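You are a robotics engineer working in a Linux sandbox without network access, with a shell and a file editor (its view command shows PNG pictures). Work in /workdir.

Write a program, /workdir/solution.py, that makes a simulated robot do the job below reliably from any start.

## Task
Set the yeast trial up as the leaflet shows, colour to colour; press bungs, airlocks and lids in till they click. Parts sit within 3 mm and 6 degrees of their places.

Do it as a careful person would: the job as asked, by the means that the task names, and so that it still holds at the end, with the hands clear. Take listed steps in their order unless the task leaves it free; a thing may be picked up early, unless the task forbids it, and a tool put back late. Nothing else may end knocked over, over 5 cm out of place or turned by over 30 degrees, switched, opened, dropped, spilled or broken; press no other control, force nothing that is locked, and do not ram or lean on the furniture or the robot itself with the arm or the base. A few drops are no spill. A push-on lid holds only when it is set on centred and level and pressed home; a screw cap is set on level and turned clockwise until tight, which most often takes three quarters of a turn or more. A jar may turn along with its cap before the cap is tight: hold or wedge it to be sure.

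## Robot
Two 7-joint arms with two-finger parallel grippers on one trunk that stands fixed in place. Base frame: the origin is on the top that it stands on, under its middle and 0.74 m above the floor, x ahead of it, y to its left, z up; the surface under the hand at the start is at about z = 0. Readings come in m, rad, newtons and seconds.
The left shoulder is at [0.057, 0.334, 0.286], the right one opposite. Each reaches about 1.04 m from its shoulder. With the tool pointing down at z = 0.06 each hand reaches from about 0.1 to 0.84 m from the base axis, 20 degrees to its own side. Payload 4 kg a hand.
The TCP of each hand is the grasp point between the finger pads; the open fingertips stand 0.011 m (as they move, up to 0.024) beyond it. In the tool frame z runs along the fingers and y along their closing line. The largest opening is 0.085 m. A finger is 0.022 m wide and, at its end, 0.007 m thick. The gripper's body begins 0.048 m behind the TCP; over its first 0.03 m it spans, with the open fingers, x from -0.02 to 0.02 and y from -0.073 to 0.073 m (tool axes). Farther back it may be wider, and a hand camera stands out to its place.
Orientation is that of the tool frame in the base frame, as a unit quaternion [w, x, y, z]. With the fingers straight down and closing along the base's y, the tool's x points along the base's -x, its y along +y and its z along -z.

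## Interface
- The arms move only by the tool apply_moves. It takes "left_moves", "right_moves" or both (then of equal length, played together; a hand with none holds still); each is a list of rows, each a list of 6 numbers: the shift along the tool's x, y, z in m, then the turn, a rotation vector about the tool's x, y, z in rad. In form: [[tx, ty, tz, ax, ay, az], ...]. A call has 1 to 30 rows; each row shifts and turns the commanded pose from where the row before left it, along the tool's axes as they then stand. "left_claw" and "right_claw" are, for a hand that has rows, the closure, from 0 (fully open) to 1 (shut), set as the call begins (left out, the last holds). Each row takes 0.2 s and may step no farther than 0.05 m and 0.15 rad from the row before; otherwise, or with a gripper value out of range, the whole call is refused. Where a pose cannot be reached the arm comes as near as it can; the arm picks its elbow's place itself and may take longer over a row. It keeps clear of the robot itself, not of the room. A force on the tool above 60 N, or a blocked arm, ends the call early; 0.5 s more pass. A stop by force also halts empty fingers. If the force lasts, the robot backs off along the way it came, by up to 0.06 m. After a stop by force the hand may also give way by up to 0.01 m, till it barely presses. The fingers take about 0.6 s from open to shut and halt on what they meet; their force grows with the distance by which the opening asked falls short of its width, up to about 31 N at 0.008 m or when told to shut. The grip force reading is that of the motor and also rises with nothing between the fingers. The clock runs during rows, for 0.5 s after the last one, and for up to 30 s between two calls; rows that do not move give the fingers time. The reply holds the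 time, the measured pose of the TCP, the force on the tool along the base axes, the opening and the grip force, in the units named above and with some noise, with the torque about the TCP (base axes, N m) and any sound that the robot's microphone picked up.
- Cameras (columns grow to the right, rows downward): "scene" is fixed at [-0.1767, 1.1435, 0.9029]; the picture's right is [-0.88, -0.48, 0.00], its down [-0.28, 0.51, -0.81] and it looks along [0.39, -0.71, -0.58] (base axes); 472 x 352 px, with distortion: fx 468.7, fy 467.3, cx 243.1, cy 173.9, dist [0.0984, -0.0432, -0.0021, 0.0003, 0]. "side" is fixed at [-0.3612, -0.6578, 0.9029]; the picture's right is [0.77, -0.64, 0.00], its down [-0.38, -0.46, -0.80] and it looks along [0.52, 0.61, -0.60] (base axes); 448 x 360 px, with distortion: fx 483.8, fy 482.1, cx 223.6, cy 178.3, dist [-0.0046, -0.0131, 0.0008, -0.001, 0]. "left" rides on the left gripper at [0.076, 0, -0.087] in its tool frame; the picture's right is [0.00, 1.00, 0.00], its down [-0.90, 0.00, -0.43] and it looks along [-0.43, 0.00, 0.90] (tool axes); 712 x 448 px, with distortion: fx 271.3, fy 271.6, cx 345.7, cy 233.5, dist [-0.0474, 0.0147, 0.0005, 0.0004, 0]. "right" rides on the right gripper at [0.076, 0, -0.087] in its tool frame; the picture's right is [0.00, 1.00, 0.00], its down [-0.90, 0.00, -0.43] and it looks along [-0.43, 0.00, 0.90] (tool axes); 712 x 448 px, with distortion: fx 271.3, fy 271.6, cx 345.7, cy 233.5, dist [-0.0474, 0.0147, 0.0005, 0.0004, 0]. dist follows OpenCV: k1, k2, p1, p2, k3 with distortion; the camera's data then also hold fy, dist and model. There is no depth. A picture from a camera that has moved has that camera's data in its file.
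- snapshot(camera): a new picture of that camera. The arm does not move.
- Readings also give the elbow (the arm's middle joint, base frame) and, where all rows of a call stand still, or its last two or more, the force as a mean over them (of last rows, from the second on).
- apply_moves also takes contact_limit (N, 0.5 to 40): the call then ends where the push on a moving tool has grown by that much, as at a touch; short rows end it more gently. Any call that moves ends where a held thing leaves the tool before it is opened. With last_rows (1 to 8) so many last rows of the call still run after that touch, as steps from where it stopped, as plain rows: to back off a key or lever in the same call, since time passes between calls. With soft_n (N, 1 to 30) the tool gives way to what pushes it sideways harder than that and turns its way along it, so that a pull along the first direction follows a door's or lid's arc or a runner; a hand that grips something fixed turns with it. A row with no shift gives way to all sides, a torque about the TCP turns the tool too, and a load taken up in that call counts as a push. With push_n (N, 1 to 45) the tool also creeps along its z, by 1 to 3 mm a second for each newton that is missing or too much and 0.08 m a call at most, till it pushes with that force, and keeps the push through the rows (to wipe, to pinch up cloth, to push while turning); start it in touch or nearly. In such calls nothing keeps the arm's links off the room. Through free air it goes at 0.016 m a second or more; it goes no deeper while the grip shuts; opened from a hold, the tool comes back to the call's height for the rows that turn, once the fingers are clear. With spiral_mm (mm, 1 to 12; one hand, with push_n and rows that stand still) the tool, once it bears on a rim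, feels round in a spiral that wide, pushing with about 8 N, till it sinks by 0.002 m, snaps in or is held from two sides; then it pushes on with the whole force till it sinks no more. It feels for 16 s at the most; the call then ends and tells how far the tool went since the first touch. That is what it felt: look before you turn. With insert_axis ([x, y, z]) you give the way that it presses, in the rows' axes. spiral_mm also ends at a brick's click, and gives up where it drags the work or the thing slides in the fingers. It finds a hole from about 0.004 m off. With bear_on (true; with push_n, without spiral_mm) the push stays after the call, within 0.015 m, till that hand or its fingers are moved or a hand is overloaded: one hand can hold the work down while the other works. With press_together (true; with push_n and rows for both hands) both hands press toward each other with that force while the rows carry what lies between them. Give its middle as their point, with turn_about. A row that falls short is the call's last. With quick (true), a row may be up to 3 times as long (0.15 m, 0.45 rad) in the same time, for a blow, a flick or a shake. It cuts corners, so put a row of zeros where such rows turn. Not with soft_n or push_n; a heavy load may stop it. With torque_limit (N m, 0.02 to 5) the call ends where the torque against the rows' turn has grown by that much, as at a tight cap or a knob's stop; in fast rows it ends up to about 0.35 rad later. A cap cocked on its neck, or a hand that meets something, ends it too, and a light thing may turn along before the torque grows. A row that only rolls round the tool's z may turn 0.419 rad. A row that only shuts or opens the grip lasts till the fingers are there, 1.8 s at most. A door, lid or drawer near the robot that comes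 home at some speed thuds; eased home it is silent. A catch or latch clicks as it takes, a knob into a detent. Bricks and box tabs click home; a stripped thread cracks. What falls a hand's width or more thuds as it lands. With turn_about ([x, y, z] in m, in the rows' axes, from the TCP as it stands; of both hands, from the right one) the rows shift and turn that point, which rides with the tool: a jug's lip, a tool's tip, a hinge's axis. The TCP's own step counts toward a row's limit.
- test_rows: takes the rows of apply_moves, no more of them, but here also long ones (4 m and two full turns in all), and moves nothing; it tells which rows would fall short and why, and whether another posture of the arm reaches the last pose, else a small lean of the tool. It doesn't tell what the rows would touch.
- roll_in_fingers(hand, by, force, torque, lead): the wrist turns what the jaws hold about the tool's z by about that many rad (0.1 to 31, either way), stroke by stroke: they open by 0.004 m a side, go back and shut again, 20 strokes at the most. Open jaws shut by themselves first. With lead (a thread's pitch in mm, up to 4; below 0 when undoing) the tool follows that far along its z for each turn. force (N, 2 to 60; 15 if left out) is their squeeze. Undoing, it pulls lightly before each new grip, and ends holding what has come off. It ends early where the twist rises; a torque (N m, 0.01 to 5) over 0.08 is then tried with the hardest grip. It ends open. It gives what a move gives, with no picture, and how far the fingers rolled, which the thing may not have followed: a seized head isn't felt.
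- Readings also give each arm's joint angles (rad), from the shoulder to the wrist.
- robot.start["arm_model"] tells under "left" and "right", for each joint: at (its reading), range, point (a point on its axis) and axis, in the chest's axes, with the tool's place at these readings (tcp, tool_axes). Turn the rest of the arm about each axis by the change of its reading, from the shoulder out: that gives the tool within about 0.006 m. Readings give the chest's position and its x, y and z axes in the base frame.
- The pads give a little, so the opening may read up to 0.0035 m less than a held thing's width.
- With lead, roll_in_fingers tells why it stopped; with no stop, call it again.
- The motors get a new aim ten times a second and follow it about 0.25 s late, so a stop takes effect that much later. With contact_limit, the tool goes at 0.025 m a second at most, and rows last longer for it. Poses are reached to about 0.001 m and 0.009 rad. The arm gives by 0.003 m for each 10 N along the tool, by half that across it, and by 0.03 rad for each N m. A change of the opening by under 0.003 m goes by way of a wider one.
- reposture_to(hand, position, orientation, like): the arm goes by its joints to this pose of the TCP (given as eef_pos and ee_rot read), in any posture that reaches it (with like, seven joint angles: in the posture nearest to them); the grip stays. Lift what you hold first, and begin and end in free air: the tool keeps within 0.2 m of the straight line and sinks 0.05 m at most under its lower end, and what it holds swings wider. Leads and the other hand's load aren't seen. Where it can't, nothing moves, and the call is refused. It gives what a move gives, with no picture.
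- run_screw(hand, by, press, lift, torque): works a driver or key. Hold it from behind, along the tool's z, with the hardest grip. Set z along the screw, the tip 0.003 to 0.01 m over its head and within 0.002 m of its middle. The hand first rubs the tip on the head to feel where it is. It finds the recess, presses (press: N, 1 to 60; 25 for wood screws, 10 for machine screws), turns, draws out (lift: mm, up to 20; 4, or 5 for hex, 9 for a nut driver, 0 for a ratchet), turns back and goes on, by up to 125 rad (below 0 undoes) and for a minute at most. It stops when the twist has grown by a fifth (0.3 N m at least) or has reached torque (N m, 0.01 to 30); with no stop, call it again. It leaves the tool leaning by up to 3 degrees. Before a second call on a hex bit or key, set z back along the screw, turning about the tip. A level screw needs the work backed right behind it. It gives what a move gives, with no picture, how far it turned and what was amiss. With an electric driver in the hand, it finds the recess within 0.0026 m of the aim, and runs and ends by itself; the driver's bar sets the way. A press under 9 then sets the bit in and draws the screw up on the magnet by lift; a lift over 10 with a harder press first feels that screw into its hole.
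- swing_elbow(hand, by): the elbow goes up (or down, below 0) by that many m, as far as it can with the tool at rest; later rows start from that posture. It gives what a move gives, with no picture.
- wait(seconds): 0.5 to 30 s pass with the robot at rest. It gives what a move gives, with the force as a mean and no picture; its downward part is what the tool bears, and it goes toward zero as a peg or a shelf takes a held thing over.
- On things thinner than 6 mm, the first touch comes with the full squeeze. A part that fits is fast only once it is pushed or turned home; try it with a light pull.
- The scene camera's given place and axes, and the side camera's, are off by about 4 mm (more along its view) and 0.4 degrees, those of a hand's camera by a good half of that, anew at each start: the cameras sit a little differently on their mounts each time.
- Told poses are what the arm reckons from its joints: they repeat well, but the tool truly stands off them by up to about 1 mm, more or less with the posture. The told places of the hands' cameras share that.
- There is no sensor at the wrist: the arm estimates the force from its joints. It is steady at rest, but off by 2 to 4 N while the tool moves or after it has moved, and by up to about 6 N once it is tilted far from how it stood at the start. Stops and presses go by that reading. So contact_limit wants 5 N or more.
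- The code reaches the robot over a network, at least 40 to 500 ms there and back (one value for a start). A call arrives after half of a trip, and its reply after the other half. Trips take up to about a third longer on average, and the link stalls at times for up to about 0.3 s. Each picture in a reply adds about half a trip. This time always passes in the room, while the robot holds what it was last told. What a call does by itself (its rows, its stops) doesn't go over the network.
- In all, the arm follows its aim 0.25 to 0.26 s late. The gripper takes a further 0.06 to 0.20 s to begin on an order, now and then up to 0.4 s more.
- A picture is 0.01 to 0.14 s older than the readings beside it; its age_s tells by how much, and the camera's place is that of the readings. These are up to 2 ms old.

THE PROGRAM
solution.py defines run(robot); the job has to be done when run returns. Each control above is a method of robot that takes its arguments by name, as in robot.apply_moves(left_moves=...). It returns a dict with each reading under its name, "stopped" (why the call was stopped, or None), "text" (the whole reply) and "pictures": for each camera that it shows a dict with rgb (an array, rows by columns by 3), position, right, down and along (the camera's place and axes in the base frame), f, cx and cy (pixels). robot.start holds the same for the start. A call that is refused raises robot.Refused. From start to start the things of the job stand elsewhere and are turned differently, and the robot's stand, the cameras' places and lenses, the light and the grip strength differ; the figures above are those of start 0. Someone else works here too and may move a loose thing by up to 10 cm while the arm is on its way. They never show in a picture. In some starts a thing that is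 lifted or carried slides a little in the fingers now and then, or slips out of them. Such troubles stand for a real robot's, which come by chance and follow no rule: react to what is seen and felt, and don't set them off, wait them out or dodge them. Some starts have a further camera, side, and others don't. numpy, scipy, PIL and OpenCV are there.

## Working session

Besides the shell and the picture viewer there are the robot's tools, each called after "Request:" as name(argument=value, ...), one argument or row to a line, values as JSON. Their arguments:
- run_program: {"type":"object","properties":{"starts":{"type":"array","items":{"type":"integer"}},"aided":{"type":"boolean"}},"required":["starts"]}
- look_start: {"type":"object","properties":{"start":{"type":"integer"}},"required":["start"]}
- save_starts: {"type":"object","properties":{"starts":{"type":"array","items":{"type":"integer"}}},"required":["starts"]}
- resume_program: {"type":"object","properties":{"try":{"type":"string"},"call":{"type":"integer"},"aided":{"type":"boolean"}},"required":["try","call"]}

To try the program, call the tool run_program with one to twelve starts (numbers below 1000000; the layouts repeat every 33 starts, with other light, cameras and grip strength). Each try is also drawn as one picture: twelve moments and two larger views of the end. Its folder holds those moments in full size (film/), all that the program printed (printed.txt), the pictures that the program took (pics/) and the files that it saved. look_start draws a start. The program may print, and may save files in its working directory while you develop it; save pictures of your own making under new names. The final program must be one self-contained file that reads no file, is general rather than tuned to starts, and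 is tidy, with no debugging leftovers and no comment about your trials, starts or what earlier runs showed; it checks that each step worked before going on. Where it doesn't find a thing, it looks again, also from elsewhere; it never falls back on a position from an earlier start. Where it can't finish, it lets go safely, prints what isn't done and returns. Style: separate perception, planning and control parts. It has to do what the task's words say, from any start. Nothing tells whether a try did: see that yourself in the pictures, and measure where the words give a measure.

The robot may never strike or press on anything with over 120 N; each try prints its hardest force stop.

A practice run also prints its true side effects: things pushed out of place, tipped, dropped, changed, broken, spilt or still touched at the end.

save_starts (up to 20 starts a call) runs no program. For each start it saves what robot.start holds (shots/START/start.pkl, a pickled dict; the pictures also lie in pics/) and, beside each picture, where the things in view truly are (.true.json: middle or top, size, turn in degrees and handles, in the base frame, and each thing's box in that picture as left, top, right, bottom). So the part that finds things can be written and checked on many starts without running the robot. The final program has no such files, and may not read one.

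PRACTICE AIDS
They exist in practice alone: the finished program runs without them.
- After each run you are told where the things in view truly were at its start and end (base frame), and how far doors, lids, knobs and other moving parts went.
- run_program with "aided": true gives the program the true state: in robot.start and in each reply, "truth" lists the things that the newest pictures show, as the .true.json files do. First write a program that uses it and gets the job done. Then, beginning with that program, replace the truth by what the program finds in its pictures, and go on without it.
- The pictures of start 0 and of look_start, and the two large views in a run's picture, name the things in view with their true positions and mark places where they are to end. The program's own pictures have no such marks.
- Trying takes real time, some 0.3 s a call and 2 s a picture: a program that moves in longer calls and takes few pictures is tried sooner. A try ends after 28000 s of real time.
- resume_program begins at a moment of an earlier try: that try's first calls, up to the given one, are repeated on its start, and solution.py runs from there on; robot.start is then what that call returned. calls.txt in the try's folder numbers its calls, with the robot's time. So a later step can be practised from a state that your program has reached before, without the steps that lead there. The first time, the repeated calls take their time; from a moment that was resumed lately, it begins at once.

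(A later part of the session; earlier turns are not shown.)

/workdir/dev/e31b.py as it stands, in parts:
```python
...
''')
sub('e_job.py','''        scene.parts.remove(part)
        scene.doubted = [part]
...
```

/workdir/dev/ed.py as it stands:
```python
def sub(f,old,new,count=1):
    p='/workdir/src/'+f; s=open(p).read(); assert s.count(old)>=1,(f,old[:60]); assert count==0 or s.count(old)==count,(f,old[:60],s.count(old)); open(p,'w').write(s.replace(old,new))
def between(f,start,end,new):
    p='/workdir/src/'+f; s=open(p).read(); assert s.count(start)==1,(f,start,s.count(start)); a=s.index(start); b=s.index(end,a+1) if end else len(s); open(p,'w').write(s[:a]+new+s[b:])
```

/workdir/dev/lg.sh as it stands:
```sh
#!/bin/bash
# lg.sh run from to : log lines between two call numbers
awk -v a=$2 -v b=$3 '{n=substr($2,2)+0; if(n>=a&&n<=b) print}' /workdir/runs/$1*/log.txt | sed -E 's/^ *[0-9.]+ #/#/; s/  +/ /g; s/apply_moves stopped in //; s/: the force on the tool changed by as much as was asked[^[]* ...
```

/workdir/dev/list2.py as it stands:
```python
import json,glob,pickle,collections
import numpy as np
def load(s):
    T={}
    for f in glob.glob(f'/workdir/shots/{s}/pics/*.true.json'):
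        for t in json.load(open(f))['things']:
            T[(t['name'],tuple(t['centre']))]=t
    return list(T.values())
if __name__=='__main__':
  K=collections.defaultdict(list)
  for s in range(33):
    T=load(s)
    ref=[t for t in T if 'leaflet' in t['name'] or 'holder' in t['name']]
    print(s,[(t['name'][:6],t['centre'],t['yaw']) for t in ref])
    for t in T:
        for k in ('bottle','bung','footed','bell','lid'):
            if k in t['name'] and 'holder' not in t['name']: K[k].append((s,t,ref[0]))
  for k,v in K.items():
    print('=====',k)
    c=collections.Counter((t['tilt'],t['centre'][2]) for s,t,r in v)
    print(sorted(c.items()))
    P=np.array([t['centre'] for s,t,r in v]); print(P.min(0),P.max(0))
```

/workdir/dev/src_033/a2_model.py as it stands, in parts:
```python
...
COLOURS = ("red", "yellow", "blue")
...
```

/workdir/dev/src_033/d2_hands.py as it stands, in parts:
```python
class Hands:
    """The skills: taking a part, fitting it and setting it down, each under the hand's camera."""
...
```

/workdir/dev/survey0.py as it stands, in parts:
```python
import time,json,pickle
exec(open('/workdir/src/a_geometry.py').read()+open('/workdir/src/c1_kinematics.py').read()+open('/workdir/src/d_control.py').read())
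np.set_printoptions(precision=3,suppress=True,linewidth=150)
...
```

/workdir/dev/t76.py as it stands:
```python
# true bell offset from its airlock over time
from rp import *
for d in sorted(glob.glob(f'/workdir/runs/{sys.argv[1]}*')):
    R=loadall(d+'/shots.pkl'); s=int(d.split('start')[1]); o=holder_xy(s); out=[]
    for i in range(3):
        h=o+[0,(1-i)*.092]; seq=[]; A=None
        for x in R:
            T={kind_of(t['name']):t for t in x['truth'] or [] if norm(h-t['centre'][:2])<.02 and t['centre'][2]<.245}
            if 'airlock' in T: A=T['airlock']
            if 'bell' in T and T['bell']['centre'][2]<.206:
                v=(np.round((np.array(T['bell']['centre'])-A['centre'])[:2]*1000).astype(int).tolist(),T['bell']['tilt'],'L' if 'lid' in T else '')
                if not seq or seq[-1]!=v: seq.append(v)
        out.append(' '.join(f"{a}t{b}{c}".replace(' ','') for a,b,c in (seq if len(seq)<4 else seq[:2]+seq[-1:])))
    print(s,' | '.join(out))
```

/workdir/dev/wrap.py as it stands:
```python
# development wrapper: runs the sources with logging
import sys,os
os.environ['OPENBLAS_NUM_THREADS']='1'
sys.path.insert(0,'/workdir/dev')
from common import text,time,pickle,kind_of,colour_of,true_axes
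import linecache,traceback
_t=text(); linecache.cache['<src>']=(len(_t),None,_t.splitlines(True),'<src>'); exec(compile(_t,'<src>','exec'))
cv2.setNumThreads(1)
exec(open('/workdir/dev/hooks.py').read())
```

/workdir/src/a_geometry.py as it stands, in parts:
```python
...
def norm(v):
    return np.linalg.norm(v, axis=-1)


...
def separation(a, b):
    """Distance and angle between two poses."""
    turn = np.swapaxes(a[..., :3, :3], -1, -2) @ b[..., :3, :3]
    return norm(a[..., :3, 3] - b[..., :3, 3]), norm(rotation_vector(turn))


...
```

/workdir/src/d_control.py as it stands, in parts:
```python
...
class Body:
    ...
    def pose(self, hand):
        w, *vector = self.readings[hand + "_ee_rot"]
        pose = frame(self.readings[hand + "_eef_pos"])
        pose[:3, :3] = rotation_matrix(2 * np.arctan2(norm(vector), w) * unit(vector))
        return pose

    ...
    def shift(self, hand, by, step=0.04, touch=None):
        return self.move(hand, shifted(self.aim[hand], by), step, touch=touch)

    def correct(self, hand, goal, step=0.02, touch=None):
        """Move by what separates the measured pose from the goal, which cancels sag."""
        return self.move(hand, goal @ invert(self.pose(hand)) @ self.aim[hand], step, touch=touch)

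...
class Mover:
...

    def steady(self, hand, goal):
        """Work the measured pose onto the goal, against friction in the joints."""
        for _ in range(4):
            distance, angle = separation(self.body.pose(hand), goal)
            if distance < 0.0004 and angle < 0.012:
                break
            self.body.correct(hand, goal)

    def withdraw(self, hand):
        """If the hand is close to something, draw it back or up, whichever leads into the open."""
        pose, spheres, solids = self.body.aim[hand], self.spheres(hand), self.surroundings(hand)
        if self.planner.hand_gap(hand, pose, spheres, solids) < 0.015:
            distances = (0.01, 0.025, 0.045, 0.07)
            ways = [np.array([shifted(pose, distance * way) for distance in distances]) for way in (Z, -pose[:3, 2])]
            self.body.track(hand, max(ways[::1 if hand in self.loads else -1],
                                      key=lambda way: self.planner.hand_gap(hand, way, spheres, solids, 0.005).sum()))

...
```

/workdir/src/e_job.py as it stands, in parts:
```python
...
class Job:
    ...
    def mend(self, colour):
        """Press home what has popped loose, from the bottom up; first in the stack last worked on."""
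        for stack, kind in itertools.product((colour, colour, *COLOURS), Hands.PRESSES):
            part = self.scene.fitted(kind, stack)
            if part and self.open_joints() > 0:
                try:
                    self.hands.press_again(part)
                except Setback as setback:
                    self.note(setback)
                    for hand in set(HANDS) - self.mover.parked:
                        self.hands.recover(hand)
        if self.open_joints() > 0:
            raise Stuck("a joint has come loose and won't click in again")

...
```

```bash
cd /workdir/dev; cat hooks.py | head -120; python - <<'E'
from ed import *
between('d_control.py','    def steady(self','    def withdraw(self','''    def steady(self, hand, goal):
        """Bring the held part's foot to where it is with the tool at the goal, and see that it stays.
        The joints stick and slip, so each step makes up for half of what is missing."""
        body, foot, calm = self.body, self.loads[hand][1][:, 3], 0
        if separation(body.pose(hand), goal)[1] > 0.012:
            body.correct(hand, goal)
        for _ in range(7):
            missing = ((goal - body.pose(hand)) @ foot)[:3]
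            calm = calm + 1 if norm(missing * [1, 1, 0.4]) < 0.00045 else 0
            if calm == 2:
                break
            body.shift(hand, missing * (0 if calm else 0.5))

''')
sub('e_job.py','''        for stack, kind in itertools.product((colour, colour, *COLOURS), Hands.PRESSES):''','''        for kind, stack in itertools.product(2 * list(Hands.PRESSES), (colour, *COLOURS)):''')
E
grep -n "def line" -A14 ../src/a_geometry.py
```

```text
CAP=[16,2000]; _run=run; ST=dict(truth=None,n=0,shot=0,job=None)
LOG=open('log.txt','w') if os.getcwd()!='/workdir' else sys.stdout
def log(*a):
    j=ST['job']; print(f"{j.body.readings['time_s']:6.1f} #{ST['n']}" if j else '',*a,file=LOG,flush=True)
def mm(v): return (np.array(v)*1000).round(1).tolist()
class Spy:
    def __init__(s,r): s.r=r; s.start=r.start; s.Refused=r.Refused
    def __getattr__(s,name):
        def f(**k):
            if len(ST.get('sb',[]))>CAP[0] or ST['job'] and ST['job'].body.readings['time_s']>CAP[1]: raise KeyboardInterrupt('dev cap')
            try: rep=getattr(s.r,name)(**k)
            except s.Refused as e: log('  REFUSED',name,str(e)[:200]); raise
            ST['n']+=1
            if rep.get('truth'): ST['truth']=rep['truth']
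            if rep.get('stopped'):
                h='left' if 'left_moves' in k or k.get('hand')=='left' else 'right'
                log('  STOPPED',name,rep['stopped'][:90].replace('; the commanded pose is now the measured one',''),mm(rep[h+'_eef_pos']),'F',np.round(rep[h+'_wrist_force']).tolist(),'q',np.round(rep[h+'_joint angles'],2).tolist())
            if name!='snapshot':
                with open('calls.pkl','ab') as f: pickle.dump((ST['n'],name,k,{a:b for a,b in rep.items() if a not in('pictures','truth')}),f)
            for l in rep['text'].splitlines():
                if l.startswith('heard'): log('  ',l)
                if 'leant' in l: log('  LEANT',l); ST.setdefault('sb',[]).append(f"{l}@{ST['n']}")
            return rep
        return f
def true_of(kind,colour,near):
    c=[t for t in ST['truth'] or [] if kind_of(t['name'])==kind and (kind=='bell' or colour_of(t['name'])==colour)]
    return min(c,key=lambda t:norm(np.array(t['centre'])-near)) if c else None
def err(p):
    t=true_of(p.kind,p.colour,p.middle)
    return f"err{mm(p.middle-t['centre'])} tilt{np.degrees(np.arccos(np.clip(p.axis[2],-1,1))):.0f}/{t['tilt']}" if t else f"at{mm(p.middle)} tilt{np.degrees(np.arccos(np.clip(p.axis[2],-1,1))):.0f}"
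def nm(p): return f'{(p.colour or "-")[0]}-{p.kind}'
def hook(cls,name,after=None,before=None):
    f=getattr(cls,name)
    def g(self,*a,**k):
        if before: before(self,*a,**k)
        r=f(self,*a,**k)
        if after: after(self,r,*a,**k)
        return r
    setattr(cls,name,g)
def _shot(s,r,hand):
    p=dict(r[0]); p['rgb']=cv2.imencode('.jpg',p['rgb'],[cv2.IMWRITE_JPEG_QUALITY,97,cv2.IMWRITE_JPEG_SAMPLING_FACTOR,0x111111])[1]; j=ST['job']
    rec=dict(n=ST['n'],hand=hand,pic=p,tool=r[1],occ=[(o.pose,o.half,o.round) for o in r[2]],truth=ST['truth'],mount=s.mounts.get(hand),wood=s.wood.get(hand),width=s.body.opening(hand),
        bench=s.scene.bench and s.scene.bench.pose,parts=[(q.kind,q.colour,q.pose,q.placed) for q in s.scene.parts],load=[(q.kind,q.colour,h) for q,h in j.mover.loads.values()])
    with open('shots.pkl','ab') as f: pickle.dump(rec,f)
hook(Eyes,'shot',_shot)
hook(Eyes,'calibrate',lambda s,r,h,sh:log('mount',h,len(sh),mm(s.mounts[h][:3,3]-CAMERA_MOUNT[:3,3]),s.wood[h].round(2)))
def _disc(s,r,views,*a):
    log('discover',len(views),[f'{nm(p)} {err(p)}' for p in s.scene.parts if p not in ST['old']],'MISSING',[(k,s.scene.missing(k)) for k in STEPS if s.scene.missing(k)])
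hook(Eyes,'discover',_disc,lambda s,*a:ST.update(old=list(s.scene.parts)))
hook(Eyes,'refit',lambda s,r,p,v:log('  refit',nm(p),r,err(p)))
hook(Eyes,'vanished',lambda s,r,*a:r and log('  VANISHED',[nm(p)+err(p) for p in r]))
def _inh(s,r,p,v,e):
    r,sc=r; log('  hand',nm(p),f's{sc:.2f}','d',mm((r-e)[:3,3]),f'{np.degrees(np.cross(e[:3,2],r[:3,2])[1]):.1f}deg',err(Part(p.kind,p.colour,v.tool@r)))
hook(Eyes,'in_hand',_inh)
hook(Eyes,'refit_stack',lambda s,r,p,v,*a:log('  stack',nm(p),len(v),f's{r:.2f}','top',mm(p.top),err(p)))
hook(Eyes,'refit_holder',lambda s,r,*a:log('  holder',mm(r[:3,3])))
def _att(s,p,t,c=None):
    H=invert(p.pose)@t.take; log(f"== {nm(p)} {t.hand} {'FIT '+str(c) if t.final else 'DOWN'} c{t.cost:.1f} phi{np.degrees(np.arctan2(-H[2,0],-H[2,2])):.0f} h{H[2,3]*1000:.0f} lean{np.degrees(np.arccos(-t.take[2,2])):.0f} w{t.width*1000:.0f}/{t.span*1000:.0f}",mm(p.middle),f'cpu{time.process_time():.0f}')
hook(Job,'attempt',None,_att)
def _save(j,*a):
    st=dict(n=ST['n'],model={k:ST['start'][k] for k in('arm_model','chest axes','chest position')},bench=j.scene.bench.pose,order=j.scene.order,parts=[(q.kind,q.colour,q.pose,q.placed) for q in j.scene.parts],
        mounts=j.eyes.mounts,wood=j.eyes.wood,parked=j.mover.parked,aim=j.body.aim)
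    pickle.dump(st,open(f"state{ST['n']}.pkl",'wb'))
hook(Job,'attempt',None,_save)
def _resume(robot,path):
    st=pickle.load(open(path,'rb')); robot.start.update(st['model']); ST['n']=st['n']
    def survey(j):
        j=ST['job']
        j.scene.bench=Bench(st['bench']); j.scene.order=st['order']; j.scene.parts=[Part(*p) for p in st['parts']]
        j.body.sounds=['snap']*sum(bool(p[3]) and p[0] in Hands.PRESSES for p in st['parts'])
        j.eyes.mounts,j.eyes.wood,j.mover.parked,j.body.aim=st['mounts'],st['wood'],st['parked'],st['aim']
    Lookout.survey=survey
Job.note=lambda s,e:(log('SETBACK',e,[nm(p) for p in e.lost]),ST.setdefault('sb',[]).append(f"{e}@{ST['n']}"))
hook(Body,'grip',lambda s,r,h,o:o==0 and log('  grip',mm(r)))
hook(Body,'reposture',lambda s,r,h,*a:log('  reposture',h,r))
hook(Hands,'_insert',lambda s,r,h,p,home:(log('  insert',nm(p),r,'off',mm(s.body.pose(h)[:3,3]-home[:3,3]),'F',s.body.force(h).round(0).tolist()),r or ST.setdefault('sb',[]).append('blocked '+p.kind)))
hook(Mover,'steady',lambda s,r,h,g:log('  steady',mm(s.body.pose(h)[:3,3]-g[:3,3])))
hook(Hands,'_press',lambda s,r,h,k,c:log('  press',k,r,'lag',mm(s.body.lag(h)),'F',s.body.force(h).round(0).tolist(),'w',mm(s.body.opening(h))))
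hook(Hands,'press_again',lambda s,r,p:(log('  AGAIN',nm(p),r),ST.setdefault('sb',[]).append(f'again {nm(p)} {r}')))
hook(Job,'__init__',lambda s,r,rb:ST.update(job=s))
hook(Lookout,'survey',lambda s,r:log('bench',mm(s.scene.bench.pose[:3,3]),s.scene.order))
Body.force=lambda s,h:np.array(s.readings[h+'_wrist_force'])
def _work(s):
    try: _w(s)
    except (ArithmeticError,LookupError,ValueError,cv2.error): traceback.print_exc(file=LOG); print(traceback.format_exc()[-600:]); raise
_w=Job.work; Job.work=_work
hook(Fitter,'right_way_round',lambda s,r,p:r is not p.pose and log('  FLIPPED',nm(p),mm(p.middle),r[:3,2].round(2)))
def run(robot):
    t0=time.time()
    if robot.start['time_s']>1: _resume(robot,open('/workdir/dev/resume.txt').read().strip())
    ST['start']=robot.start
    try: _run(Spy(robot))
    except KeyboardInterrupt: print('CAPPED')
    except Exception: traceback.print_exc(file=LOG); print(traceback.format_exc()[-600:])
    print(f'wall{time.time()-t0:.0f} cpu{time.process_time():.0f}',ST.get('sb',''))
123:def line(a, b, step, turn=0.14):
124-    """Poses on the straight way from a (left out) to b."""
125-    distance, angle = separation(a, b)
126-    count = int(max(1, np.ceil(distance / step), np.ceil(angle / turn)))
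127-    share = np.arange(1, count + 1)[:, None] / count
128-    spin = rotation_vector(a[:3, :3].T @ b[:3, :3])
129-    poses = np.tile(a, (count, 1, 1))
130-    poses[:, :3, :3] = a[:3, :3] @ rotation_matrix(share * spin)
131-    poses[:, :3, 3] += share * (b[:3, 3] - a[:3, 3])
132-    return poses
133-
134-
135-@dataclass
136-class Solid:
137-    """A box, or a cylinder along its z axis, given by its middle and half sizes."""
```

```bash
cd /workdir/dev; export OPENBLAS_NUM_THREADS=1; (timeout 550 python mock.py 15 26 29 9 11 14 0 3 5 7 > m1.out 2>&1 &) ; timeout 550 python mock.py 18 20 21 24 27 28 31 12 25 30; sleep 5; cat m1.out
```

```text
18 cpu40 t722 rep6 gap16 b-airlock r down c0.6 phi110 lean18; y-airlock l down c1.7 phi-65 lean33 SKEW46 
20 cpu66 t837 rep14 gap27 b-airlock l down c0.4 phi-75 lean17; --bell r down c6.1 phi-90 lean1; --bell r down c2.2 phi45 lean45; b-lid r down c1.7 phi45 lean11 
21 cpu49 t834 rep13 gap23 r-airlock r down c2.5 phi-90 lean14; --bell l down c2.5 phi45 lean44; y-lid r down c1.7 phi45 lean17; b-lid l down c1.9 phi15 lean7 
24 cpu50 t748 rep14 gap21 b-airlock l down c2.2 phi-54 lean33 SKEW46; r-bottle l down c5.2 phi90 lean15 
27 cpu50 t809 rep8 gap21 y-airlock r down c1.5 phi110 lean25; --bell l down c0.1 phi30 lean30; b-lid l down c2.1 phi45 lean14 
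28 cpu67 t910 rep20 gap15 r-airlock l down c0.8 phi-75 lean15; y-lid r down c0.3 phi15 lean15; --bell r down c3.1 phi-60 lean29; --bell l down c9.1 phi-110 lean21; --bell r down c3.0 phi-60 lean30 
31 cpu74 t805 rep6 gap23 y-airlock r down c0.8 phi110 lean20; --bell l down c6.1 phi110 lean21; --bell l down c2.4 phi45 lean45 
12 cpu73 t791 rep13 gap18 --bell l down c0.1 phi15 lean15; --bell l down c0.1 phi15 lean15; y-bung r down c3.7 phi-60 lean24 
15 cpu49 t787 rep14 gap14 y-airlock l down c1.4 phi-60 lean30; --bell r down c0.1 phi15 lean15; r-lid r down c2.1 phi45 lean16 
26 cpu36 t699 rep9 gap19 y-bottle l fit c2.5 phi60 lean41 
29 cpu48 t686 rep6 gap19 y-bottle l down c4.8 phi-90 lean0 
9 cpu49 t771 rep13 gap17 y-airlock l down c1.3 phi-46 lean33 SKEW70; y-lid l down c0.7 phi-30 lean30; r-lid r down c1.8 phi45 lean45 
11 cpu53 t786 rep15 gap20 r-airlock r down c2.7 phi-60 lean34; r-bung r down c0.2 phi15 lean15; y-airlock r down c3.4 phi-90 lean0 
14 cpu59 t779 rep12 gap13 r-airlock l down c0.5 phi110 lean20; y-bung l down c0.1 phi15 lean15; r-bung l down c3.1 phi-60 lean28 
0 cpu58 t747 rep9 gap22 y-bung l down c0.2 phi30 lean30; r-lid l down c2.5 phi15 lean41; b-lid r down c1.7 phi45 lean13 
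3 cpu67 t751 rep9 gap18 y-bottle l down c4.9 phi-90 lean0; y-lid l down c1.5 phi-0 lean30; b-lid r down c1.8 phi45 lean45 
5 cpu80 t781 rep12 gap27 y-bung l down c3.7 phi-60 lean24; r-bung l down c2.4 phi45 lean39; --bell l down c3.8 phi-60 lean60 
```

```bash
cd /workdir; cp dev/wrap.py solution.py
```

```text
(no output)
```

Request:
run_program(
  starts=[213,48,59,135,163,156],
  aided=true,
)

```text
start 213: the program ran to its end; ended at 837 s after 574 calls; force stops 0; side effects: none; picture: runs/040_start213/film.png
truly, at the start (base frame, m): red-labelled trial bottle middle [0.294, 0.28, 0.08], turned 175.0 degrees; airlock bell middle [0.48, 0.068, 0.03], turned -175.0 degrees; yellow-labelled trial bottle middle [0.482, 0.438, 0.08], turned 64.0 degrees; airlock bell middle [0.207, -0.38, 0.03], turned 82.0 degrees; blue-labelled trial bottle middle [0.224, 0.076, 0.08], turned -42.0 degrees; airlock bell middle [0.177, -0.164, 0.03], turned 175.0 degrees; red bung middle [0.263, 0.355, 0.027], turned -18.0 degrees; red-footed airlock middle [0.307, -0.083, 0.028], turned -10.0 degrees; red airlock lid middle [0.512, -0.256, 0.015], turned 134.0 degrees; yellow bung middle [0.35, 0.438, 0.027], turned -135.0 degrees; yellow-footed airlock middle [0.499, -0.114, 0.028], turned 136.0 degrees; yellow airlock lid middle [0.581, -0.316, 0.007], turned 115.0 degrees; blue bung middle [0.529, 0.307, 0.015], turned 78.0 degrees; blue-footed airlock middle [0.383, -0.317, 0.028], turned 148.0 degrees; blue airlock lid middle [0.323, -0.247, 0.019], turned 124.0 degrees; bottle holder middle [0.4, 0.03, 0.031], turned -90.0 degrees
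truly, at the end (base frame, m): red-labelled trial bottle middle [0.399, 0.122, 0.088], turned 157.0 degrees; airlock bell middle [0.4, 0.031, 0.204], turned 95.0 degrees; yellow-labelled trial bottle middle [0.4, 0.03, 0.088], turned 1.0 degrees; airlock bell middle [0.399, -0.062, 0.204], turned -98.0 degrees; blue-labelled trial bottle middle [0.4, -0.061, 0.088], turned -77.0 degrees; airlock bell middle [0.399, 0.121, 0.204], turned -131.0 degrees; red bung middle [0.399, 0.122, 0.154], turned 146.0 degrees; red-footed airlock middle [0.399, 0.122, 0.193], turned -10.0 degrees; red airlock lid middle [0.399, 0.122, 0.234], turned 78.0 degrees; yellow bung middle [0.4, 0.03, 0.154], turned 150.0 degrees; yellow-footed airlock middle [0.4, 0.03, 0.193], turned 116.0 degrees; yellow airlock lid middle [0.4, 0.03, 0.234], turned 160.0 degrees; blue bung middle [0.4, -0.061, 0.154], turned -72.0 degrees; blue-footed airlock middle [0.4, -0.061, 0.193], turned 98.0 degrees; blue airlock lid middle [0.4, -0.061, 0.234], turned 139.0 degrees; pink straining cloth middle [0.051, -0.679, 0.013], its own corners [[0.134, -0.798, 0.001], [0.15, -0.579, 0.002], [-0.019, -0.553, 0.002], [-0.024, -0.787, 0.001]], 37% lying open
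The trial is set up.
wall1364 cpu89

start 48: the program ran to its end; ended at 1332 s after 695 calls; force stops 0; side effects: none; picture: runs/040_start48/film.png
truly, at the start (base frame, m): red-labelled trial bottle middle [0.294, 0.28, 0.08], turned 175.0 degrees; airlock bell middle [0.48, 0.068, 0.03], turned -175.0 degrees; yellow-labelled trial bottle middle [0.482, 0.438, 0.08], turned 64.0 degrees; airlock bell middle [0.207, -0.38, 0.03], turned 82.0 degrees; blue-labelled trial bottle middle [0.224, 0.076, 0.08], turned -42.0 degrees; airlock bell middle [0.177, -0.164, 0.03], turned 175.0 degrees; red bung middle [0.263, 0.355, 0.027], turned -18.0 degrees; red-footed airlock middle [0.307, -0.083, 0.028], turned -10.0 degrees; red airlock lid middle [0.512, -0.256, 0.015], turned 134.0 degrees; yellow bung middle [0.35, 0.438, 0.027], turned -135.0 degrees; yellow-footed airlock middle [0.499, -0.114, 0.028], turned 136.0 degrees; yellow airlock lid middle [0.581, -0.316, 0.007], turned 115.0 degrees; blue bung middle [0.529, 0.307, 0.015], turned 78.0 degrees; blue-footed airlock middle [0.383, -0.317, 0.028], turned 148.0 degrees; blue airlock lid middle [0.323, -0.247, 0.019], turned 124.0 degrees; yeast trial leaflet middle [0.633, 0.042, 0.233], turned -90.0 degrees
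truly, at the end (base frame, m): red-labelled trial bottle middle [0.399, 0.122, 0.088], turned 162.0 degrees; airlock bell middle [0.399, 0.031, 0.204], turned 95.0 degrees; yellow-labelled trial bottle middle [0.399, 0.031, 0.088], turned 0.0 degrees; airlock bell middle [0.401, -0.062, 0.204], turned -98.0 degrees; blue-labelled trial bottle middle [0.4, -0.062, 0.088], turned -67.0 degrees; airlock bell middle [0.399, 0.123, 0.204], turned -129.0 degrees; red bung middle [0.399, 0.122, 0.154], turned 147.0 degrees; red-footed airlock middle [0.399, 0.122, 0.193], turned -15.0 degrees; red airlock lid middle [0.399, 0.122, 0.234], turned 77.0 degrees; yellow bung middle [0.399, 0.031, 0.154], turned 148.0 degrees; yellow-footed airlock middle [0.399, 0.031, 0.193], turned 110.0 degrees; yellow airlock lid middle [0.399, 0.031, 0.234], turned 159.0 degrees; blue bung middle [0.4, -0.062, 0.154], turned 116.0 degrees; blue-footed airlock middle [0.4, -0.062, 0.193], turned 98.0 degrees; blue airlock lid middle [0.4, -0.062, 0.234], turned 138.0 degrees; pink straining cloth middle [0.051, -0.679, 0.013], its own corners [[0.134, -0.798, 0.001], [0.15, -0.579, 0.002], [-0.019, -0.553, 0.002], [-0.024, -0.787, 0.001]], 37% lying open
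truly, parts that move: door lever turns from 0 (shut) to 40 (open) degrees: -0 at the start, -0 to -0 on the way, -0 at the end
The trial is set up.
wall1908 cpu108 ['a part has been moved@221', 'the fingers missed the part@236', 'blocked airlock']

start 59: the program ran to its end; ended at 910 s after 577 calls; force stops 0; side effects: none; picture: runs/040_start59/film.png
truly, at the start (base frame, m): red-labelled trial bottle middle [0.268, 0.592, 0.08], turned -139.0 degrees; airlock bell middle [0.313, -0.191, 0.03], turned -44.0 degrees; yellow-labelled trial bottle middle [0.548, 0.459, 0.028], turned 87.0 degrees; airlock bell middle [0.141, -0.139, 0.03], turned -149.0 degrees; blue-labelled trial bottle middle [0.207, 0.489, 0.08], turned 71.0 degrees; airlock bell middle [0.431, -0.08, 0.03], turned 80.0 degrees; red bung middle [0.269, 0.349, 0.027], turned -164.0 degrees; red-footed airlock middle [0.362, -0.048, 0.028], turned -166.0 degrees; red airlock lid middle [0.363, -0.134, 0.019], turned 64.0 degrees; yellow bung middle [0.449, 0.404, 0.027], turned -105.0 degrees; yellow-footed airlock middle [0.212, 0.187, 0.028], turned -57.0 degrees; yellow airlock lid middle [0.151, 0.109, 0.019], turned 120.0 degrees; blue bung middle [0.155, 0.193, 0.027], turned 141.0 degrees; blue-footed airlock middle [0.315, 0.006, 0.028], turned 92.0 degrees; blue airlock lid middle [0.167, 0.311, 0.019], turned 68.0 degrees; yeast trial leaflet middle [0.577, 0.17, 0.233], turned -90.0 degrees
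truly, at the end (base frame, m): red-labelled trial bottle middle [0.349, 0.271, 0.088], turned 144.0 degrees; airlock bell middle [0.35, 0.088, 0.204], turned -20.0 degrees; yellow-labelled trial bottle middle [0.35, 0.18, 0.088], turned 161.0 degrees; airlock bell middle [0.349, 0.271, 0.204], turned -79.0 degrees; blue-labelled trial bottle middle [0.349, 0.089, 0.088], turned -23.0 degrees; airlock bell middle [0.349, 0.181, 0.204], turned 172.0 degrees; red bung middle [0.349, 0.271, 0.154], turned 147.0 degrees; red-footed airlock middle [0.349, 0.271, 0.193], turned 97.0 degrees; red airlock lid middle [0.349, 0.271, 0.234], turned 154.0 degrees; yellow bung middle [0.35, 0.18, 0.154], turned 60.0 degrees; yellow-footed airlock middle [0.35, 0.18, 0.193], turned -107.0 degrees; yellow airlock lid middle [0.35, 0.18, 0.234], turned 90.0 degrees; blue bung middle [0.349, 0.089, 0.154], turned 141.0 degrees; blue-footed airlock middle [0.349, 0.089, 0.193], turned 55.0 degrees; blue airlock lid middle [0.349, 0.089, 0.234], turned -97.0 degrees; pink straining cloth middle [0.001, -0.529, 0.013], its own corners [[0.084, -0.648, 0.001], [0.099, -0.429, 0.002], [-0.07, -0.403, 0.002], [-0.075, -0.637, 0.001]], 37% lying open
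The trial is set up.
wall1505 cpu104 ['a part has been moved@182', 'a part has been moved@262', 'again y-bung True']

start 135: the program ran to its end; ended at 972 s after 603 calls; force stops 0; side effects: none; picture: runs/040_start135/film.png
truly, at the start (base frame, m): red-labelled trial bottle middle [0.241, -0.018, 0.08], turned 160.0 degrees; airlock bell middle [0.138, -0.053, 0.03], turned -19.0 degrees; yellow-labelled trial bottle middle [0.549, 0.378, 0.028], turned -91.0 degrees; airlock bell middle [0.266, -0.384, 0.03], turned 93.0 degrees; blue-labelled trial bottle middle [0.157, 0.07, 0.08], turned 121.0 degrees; airlock bell middle [0.4, -0.467, 0.018], turned -90.0 degrees; red bung middle [0.375, 0.445, 0.015], turned 75.0 degrees; red-footed airlock middle [0.3, -0.458, 0.044], turned -58.0 degrees; red airlock lid middle [0.341, -0.379, 0.019], turned -42.0 degrees; yellow bung middle [0.489, 0.302, 0.015], turned 74.0 degrees; yellow-footed airlock middle [0.191, -0.248, 0.028], turned 66.0 degrees; yellow airlock lid middle [0.117, -0.152, 0.015], turned -164.0 degrees; blue bung middle [0.354, 0.35, 0.027], turned -61.0 degrees; blue-footed airlock middle [0.194, -0.163, 0.028], turned 45.0 degrees; blue airlock lid middle [0.151, -0.447, 0.019], turned 123.0 degrees; yeast trial leaflet middle [0.583, -0.032, 0.233], turned -91.0 degrees
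truly, at the end (base frame, m): red-labelled trial bottle middle [0.349, 0.072, 0.088], turned -177.0 degrees; airlock bell middle [0.351, -0.02, 0.204], turned 4.0 degrees; yellow-labelled trial bottle middle [0.35, -0.02, 0.088], turned -156.0 degrees; airlock bell middle [0.352, 0.072, 0.204], turned -44.0 degrees; blue-labelled trial bottle middle [0.35, -0.112, 0.088], turned 132.0 degrees; airlock bell middle [0.35, -0.112, 0.204], turned -19.0 degrees; red bung middle [0.349, 0.072, 0.154], turned 138.0 degrees; red-footed airlock middle [0.349, 0.072, 0.193], turned 106.0 degrees; red airlock lid middle [0.349, 0.072, 0.234], turned 95.0 degrees; yellow bung middle [0.35, -0.02, 0.154], turned 14.0 degrees; yellow-footed airlock middle [0.35, -0.02, 0.193], turned 62.0 degrees; yellow airlock lid middle [0.35, -0.02, 0.234], turned -91.0 degrees; blue bung middle [0.35, -0.112, 0.154], turned -122.0 degrees; blue-footed airlock middle [0.35, -0.112, 0.193], turned 80.0 degrees; blue airlock lid middle [0.35, -0.112, 0.234], turned -66.0 degrees; pink straining cloth middle [0.001, -0.729, 0.013], its own corners [[0.084, -0.848, 0.001], [0.099, -0.629, 0.002], [-0.07, -0.603, 0.002], [-0.075, -0.837, 0.001]], 37% lying open
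The trial is set up.
wall1498 cpu109 ['the part has slipped out@177', 'again y-bung True']

start 163: the program ran to its end; ended at 1048 s after 589 calls; force stops 0; side effects: none; picture: runs/040_start163/film.png
truly, at the start (base frame, m): red-labelled trial bottle middle [0.535, 0.401, 0.068], turned 10.0 degrees; airlock bell middle [0.178, -0.067, 0.03], turned -152.0 degrees; yellow-labelled trial bottle middle [0.397, 0.431, 0.08], turned -121.0 degrees; airlock bell middle [0.151, 0.056, 0.01], turned 90.0 degrees; blue-labelled trial bottle middle [0.439, 0.334, 0.08], turned -172.0 degrees; airlock bell middle [0.32, -0.363, 0.018], turned 81.0 degrees; red bung middle [0.335, 0.507, 0.027], turned 114.0 degrees; red-footed airlock middle [0.537, -0.176, 0.044], turned -59.0 degrees; red airlock lid middle [0.307, -0.01, 0.019], turned 48.0 degrees; yellow bung middle [0.249, 0.329, 0.027], turned -130.0 degrees; yellow-footed airlock middle [0.492, 0.068, 0.028], turned -125.0 degrees; yellow airlock lid middle [0.334, -0.122, 0.019], turned -141.0 degrees; blue bung middle [0.258, 0.408, 0.027], turned 54.0 degrees; blue-footed airlock middle [0.397, -0.255, 0.028], turned 137.0 degrees; blue airlock lid middle [0.223, 0.102, 0.019], turned 11.0 degrees; yeast trial leaflet middle [0.643, 0.089, 0.233], turned -91.0 degrees
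truly, at the end (base frame, m): red-labelled trial bottle middle [0.399, 0.173, 0.088], turned -34.0 degrees; airlock bell middle [0.4, 0.082, 0.204], turned -109.0 degrees; yellow-labelled trial bottle middle [0.4, 0.081, 0.088], turned 179.0 degrees; airlock bell middle [0.399, 0.173, 0.204], turned 21.0 degrees; blue-labelled trial bottle middle [0.4, -0.012, 0.088], turned 145.0 degrees; airlock bell middle [0.399, -0.011, 0.204], turned -152.0 degrees; red bung middle [0.399, 0.173, 0.154], turned 41.0 degrees; red-footed airlock middle [0.399, 0.173, 0.193], turned -178.0 degrees; red airlock lid middle [0.399, 0.173, 0.234], turned 154.0 degrees; yellow bung middle [0.4, 0.081, 0.154], turned -145.0 degrees; yellow-footed airlock middle [0.4, 0.081, 0.193], turned 6.0 degrees; yellow airlock lid middle [0.4, 0.081, 0.234], turned -126.0 degrees; blue bung middle [0.4, -0.012, 0.154], turned 174.0 degrees; blue-footed airlock middle [0.4, -0.012, 0.193], turned 99.0 degrees; blue airlock lid middle [0.4, -0.012, 0.234], turned -20.0 degrees; pink straining cloth middle [0.051, -0.629, 0.013], its own corners [[0.134, -0.748, 0.001], [0.15, -0.529, 0.002], [-0.019, -0.503, 0.002], [-0.024, -0.737, 0.001]], 37% lying open
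The trial is set up.
wall1561 cpu99 ['the arm was stopped on its way@40', 'a part has been moved@54']

start 156: the program ran to its end; ended at 938 s after 572 calls; force stops 0; side effects: none; picture: runs/040_start156/film.png
truly, at the start (base frame, m): red-labelled trial bottle middle [0.615, 0.383, 0.028], turned -96.0 degrees; airlock bell middle [0.231, -0.174, 0.03], turned -107.0 degrees; yellow-labelled trial bottle middle [0.288, 0.496, 0.08], turned 113.0 degrees; airlock bell middle [0.156, 0.007, 0.018], turned 94.0 degrees; blue-labelled trial bottle middle [0.184, 0.118, 0.08], turned 82.0 degrees; airlock bell middle [0.364, -0.2, 0.03], turned -56.0 degrees; red bung middle [0.431, 0.459, 0.027], turned 97.0 degrees; red-footed airlock middle [0.397, -0.326, 0.028], turned 1.0 degrees; red airlock lid middle [0.271, -0.058, 0.019], turned -137.0 degrees; yellow bung middle [0.237, 0.399, 0.027], turned 176.0 degrees; yellow-footed airlock middle [0.486, -0.225, 0.028], turned -70.0 degrees; yellow airlock lid middle [0.05, -0.205, 0.007], turned 35.0 degrees; blue bung middle [0.278, 0.21, 0.027], turned -116.0 degrees; blue-footed airlock middle [0.504, -0.045, 0.028], turned 30.0 degrees; blue airlock lid middle [0.273, 0.111, 0.019], turned -107.0 degrees; bottle holder middle [0.4, 0.08, 0.031], turned -90.0 degrees
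truly, at the end (base frame, m): red-labelled trial bottle middle [0.401, 0.172, 0.088], turned 18.0 degrees; airlock bell middle [0.401, -0.011, 0.204], turned -72.0 degrees; yellow-labelled trial bottle middle [0.4, 0.08, 0.088], turned 37.0 degrees; airlock bell middle [0.399, 0.08, 0.204], turned 66.0 degrees; blue-labelled trial bottle middle [0.4, -0.011, 0.088], turned 49.0 degrees; airlock bell middle [0.401, 0.173, 0.204], turned -25.0 degrees; red bung middle [0.401, 0.172, 0.154], turned 51.0 degrees; red-footed airlock middle [0.401, 0.172, 0.193], turned 89.0 degrees; red airlock lid middle [0.401, 0.172, 0.234], turned -92.0 degrees; yellow bung middle [0.4, 0.08, 0.154], turned -35.0 degrees; yellow-footed airlock middle [0.4, 0.08, 0.193], turned 111.0 degrees; yellow airlock lid middle [0.4, 0.08, 0.234], turned 171.0 degrees; blue bung middle [0.4, -0.011, 0.154], turned -145.0 degrees; blue-footed airlock middle [0.4, -0.011, 0.193], turned 132.0 degrees; blue airlock lid middle [0.4, -0.011, 0.234], turned -137.0 degrees; pink straining cloth middle [0.051, -0.629, 0.013], its own corners [[0.134, -0.748, 0.001], [0.149, -0.529, 0.002], [-0.02, -0.503, 0.002], [-0.025, -0.737, 0.001]], 37% lying open
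The trial is set up.
wall1470 cpu97 ['again y-bung False', 'again r-bung False', 'again y-bung True']
```

```bash
cd /workdir; cp dev/solution_033.py solution.py; cd dev; export OPENBLAS_NUM_THREADS=1; python t88.py 040; python t76.py 040; grep -h "steady" ../runs/040_start135/log.txt | tail -20
```

```text
135 l y phi-0 h50 hand [-0.3 -0.3] tilt0/0 stack [-0.2  0.3] tilt0/0 off [-0.5  0.1] pred [-0.4  0.7] FIN [1. 0.] 
135 l r phi15 h52 hand [-0.2 -0.6] tilt0/1 stack [-0.1 -0.1] tilt0/0 off [-0.2  0. ] pred [-0.1  0.5] FIN [3. 0.] ***
135 r b phi0 h50 hand [0.2 0.3] tilt0/1 stack [0.1 0. ] tilt0/0 off [0.5 0.1] pred [ 0.4 -0.2] FIN [0. 0.] 
156 r y phi-0 h50 hand [-0.5  1.3] tilt0/0 stack [-0.9  1.1] tilt1/0 off [-0.2 -0.4] pred [-0.6 -0.6] FIN [-1. -1.] 
156 l r phi-0 h50 hand [0.1 0.1] tilt0/0 stack [0.7 0.8] tilt1/0 off [-0.2  0. ] pred [0.4 0.7] FIN [0. 0.] 
156 l b phi0 h50 hand [0.4 0.5] tilt0/0 stack [1.1 0.7] tilt0/0 off [-0.2  0. ] pred [0.5 0.2] FIN [1. 1.] 
163 l y phi-0 h50 hand [ 0.1 -0.9] tilt0/0 stack [ 0.7 -0.7] tilt1/0 off [0.1 0.3] pred [0.7 0.5] FIN [1. 1.] 
163 l r phi0 h50 hand [ 0.  -0.6] tilt0/1 stack [ 0.5 -0.4] tilt1/0 off [0.1 0.1] pred [0.6 0.3] FIN [-1.  0.] 
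163 r b phi15 h52 hand [ 0.8 -0.1] tilt0/1 stack [0.3 1. ] tilt0/0 off [-0.2  0. ] pred [-0.7  1.1] FIN [-1.  1.] 
213 r y phi0 h50 hand [0.6 0.1] tilt0/1 stack [0.4 1. ] tilt0/0 off [-0.2  0.4] pred [-0.4  1.3] FIN [0. 1.] 
213 l r phi-0 h50 hand [-0.8  0. ] tilt0/1 stack [0.9 0.7] tilt1/0 off [-0.2 -0.2] pred [1.5 0.5] FIN [0. 0.] 
213 l b phi15 h52 hand [ 0.8 -0.3] tilt0/1 stack [-0.3 -1.1] tilt0/0 off [ 0.1 -0.2] pred [-1. -1.] FIN [-1. -1.] 
48 r y phi0 h50 hand [1.4 1.2] tilt0/0 stack [0.8 0.5] tilt1/0 off [-0.2  0.4] pred [-0.8 -0.3] FIN [-1.  0.] 
48 l r phi0 h50 hand [ 0.2 -0.7] tilt0/0 stack [1.2 0. ] tilt1/0 off [0.1 0.3] pred [1.1 1. ] FIN [0. 1.] 
48 l b phi15 h52 hand [-0.7 -0.5] tilt0/0 stack [-1.  -0.7] tilt0/0 off [-0.6 -0.4] pred [-0.9 -0.6] FIN [0. 0.] 
59 l y phi-0 h50 hand [0.5 0.4] tilt0/1 stack [0.5 0.9] tilt0/0 off [-0.1 -0.2] pred [-0.1  0.3] FIN [ 0. -1.] 
59 l r phi0 h50 hand [ 0.5 -0.3] tilt0/1 stack [0.6 0.8] tilt1/0 off [ 0.1 -0.2] pred [0.2 0.9] FIN [0. 0.] 
59 l b phi0 h50 hand [-0.3  0.8] tilt0/1 stack [0.6 0.1] tilt0/0 off [ 0.2 -0.2] pred [ 1.1 -0.9] FIN [ 0. -1.] 
135 [3,0]t0 [3,0]t0L | [1,0]t0 [2,0]t0L [1,0]t0L | [0,0]t0 [0,0]t0L
156 [0,0]t0 [0,1]t0 [0,1]t0L | [-1,-1]t0 [-1,-1]t0L [-1,0]t0L | [1,1]t0 [1,0]t0L
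163 [-1,0]t0 [0,0]t0L | [1,1]t0 [0,1]t0L | [-1,1]t0 [-1,1]t0L
213 [0,0]t0 [0,-1]t0L | [0,1]t0 [0,1]t0L | [-1,-1]t0 [-1,-1]t0L
48 [0,1]t0 [0,1]t0L | [-1,0]t0 [0,0]t0L | [0,0]t0 [1,0]t0L
59 [0,0]t0 [0,0]t0L | [0,-1]t0 [0,0]t0L [-1,1]t0L | [0,-1]t0 [1,-1]t0L
 157.6 #76   steady [-0.2, 0.1, -0.4]
 205.9 #106   steady [-0.3, 0.9, -0.6]
 242.4 #133   steady [-0.0, -0.9, -0.2]
 281.4 #162   steady [-0.2, -0.2, 0.2]
 389.9 #225   steady [-0.1, -0.1, -0.0]
 432.6 #254   steady [0.0, -0.0, 0.1]
 481.6 #286   steady [-0.2, -0.4, 0.7]
 528.0 #314   steady [0.5, 0.4, -0.8]
 565.5 #343   steady [0.6, 0.2, -0.3]
 620.2 #379   steady [-0.4, 0.1, 0.2]
 625.5 #383   steady [-0.5, 0.1, -0.1]
 666.7 #410   steady [0.4, -0.4, -0.1]
 674.1 #416   steady [-0.2, 0.0, 0.0]
 714.6 #444   steady [-0.5, -0.5, -0.8]
 721.5 #450   steady [0.5, 0.1, -0.2]
 800.1 #494   steady [-0.0, 0.2, -0.6]
 869.5 #537   steady [0.3, 0.1, -0.2]
 953.7 #590   steady [-0.1, 0.1, -0.6]
```

```bash
cd /workdir; W=200 dev/lg.sh 040_start135 384 425; ls runs | grep 135
```

```text
#387 stack --bell 1 s0.63 top [350.9,-18.7,221.7] err[0,1.4,-0.3] tilt0/0
#387 == --bell left FIT red c1.3 phi15 h52 lean15 w20/20 [266.2,-383.3,30] cpu87
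#389 refit --bell True err[-0.1,1.5,-0] tilt0/0
#391 refit --bell True err[-0.2,2.1,-0.1] tilt0/0
#394 grip 20.0
#396 hand --bell s0.56 d [-0,-0,-0] 0.0deg err[0.4,2.2,-1] tilt0/1
#398 hand --bell s0.56 d [0,-0.2,1.2] -0.0deg err[-0.1,-0.5,-1.2] tilt0/1
#400 hand --bell s0.59 d [0,-0,0] -0.0deg err[-0.4,0.2,-1.2] tilt0/1
#400 stack r-airlock 2 s0.54 top [349,71.7,236.8] err[0.1,-0.2,-0.2] tilt0/0
#402 hand --bell s0.54 d [0,-0,0] 0.0deg err[-0.2,-0.6,-1.1] tilt0/1
#402 stack r-airlock 3 s0.56 top [349,71.7,236.7] err[-0.1,-0.1,-0.3] tilt0/0
#410 steady [0.4,-0.4,-0.1]
#416 steady [-0.2,0,0]
#416 insert --bell True off [-0.2,0,0] F [0,-2,1]
#420 stack --bell 1 s0.63 top [352,72.9,222] err[0,0.9,0] tilt0/0
#420 == --bell right FIT blue c0.0 phi0 h50 lean0 w20/20 [400.4,-466.2,18] cpu92
#423 refit --bell True err[0.2,0.3,-0] tilt0/0
#425 refit --bell True err[0.2,0.1,-0.1] tilt0/0
028_start135
040_start135
```

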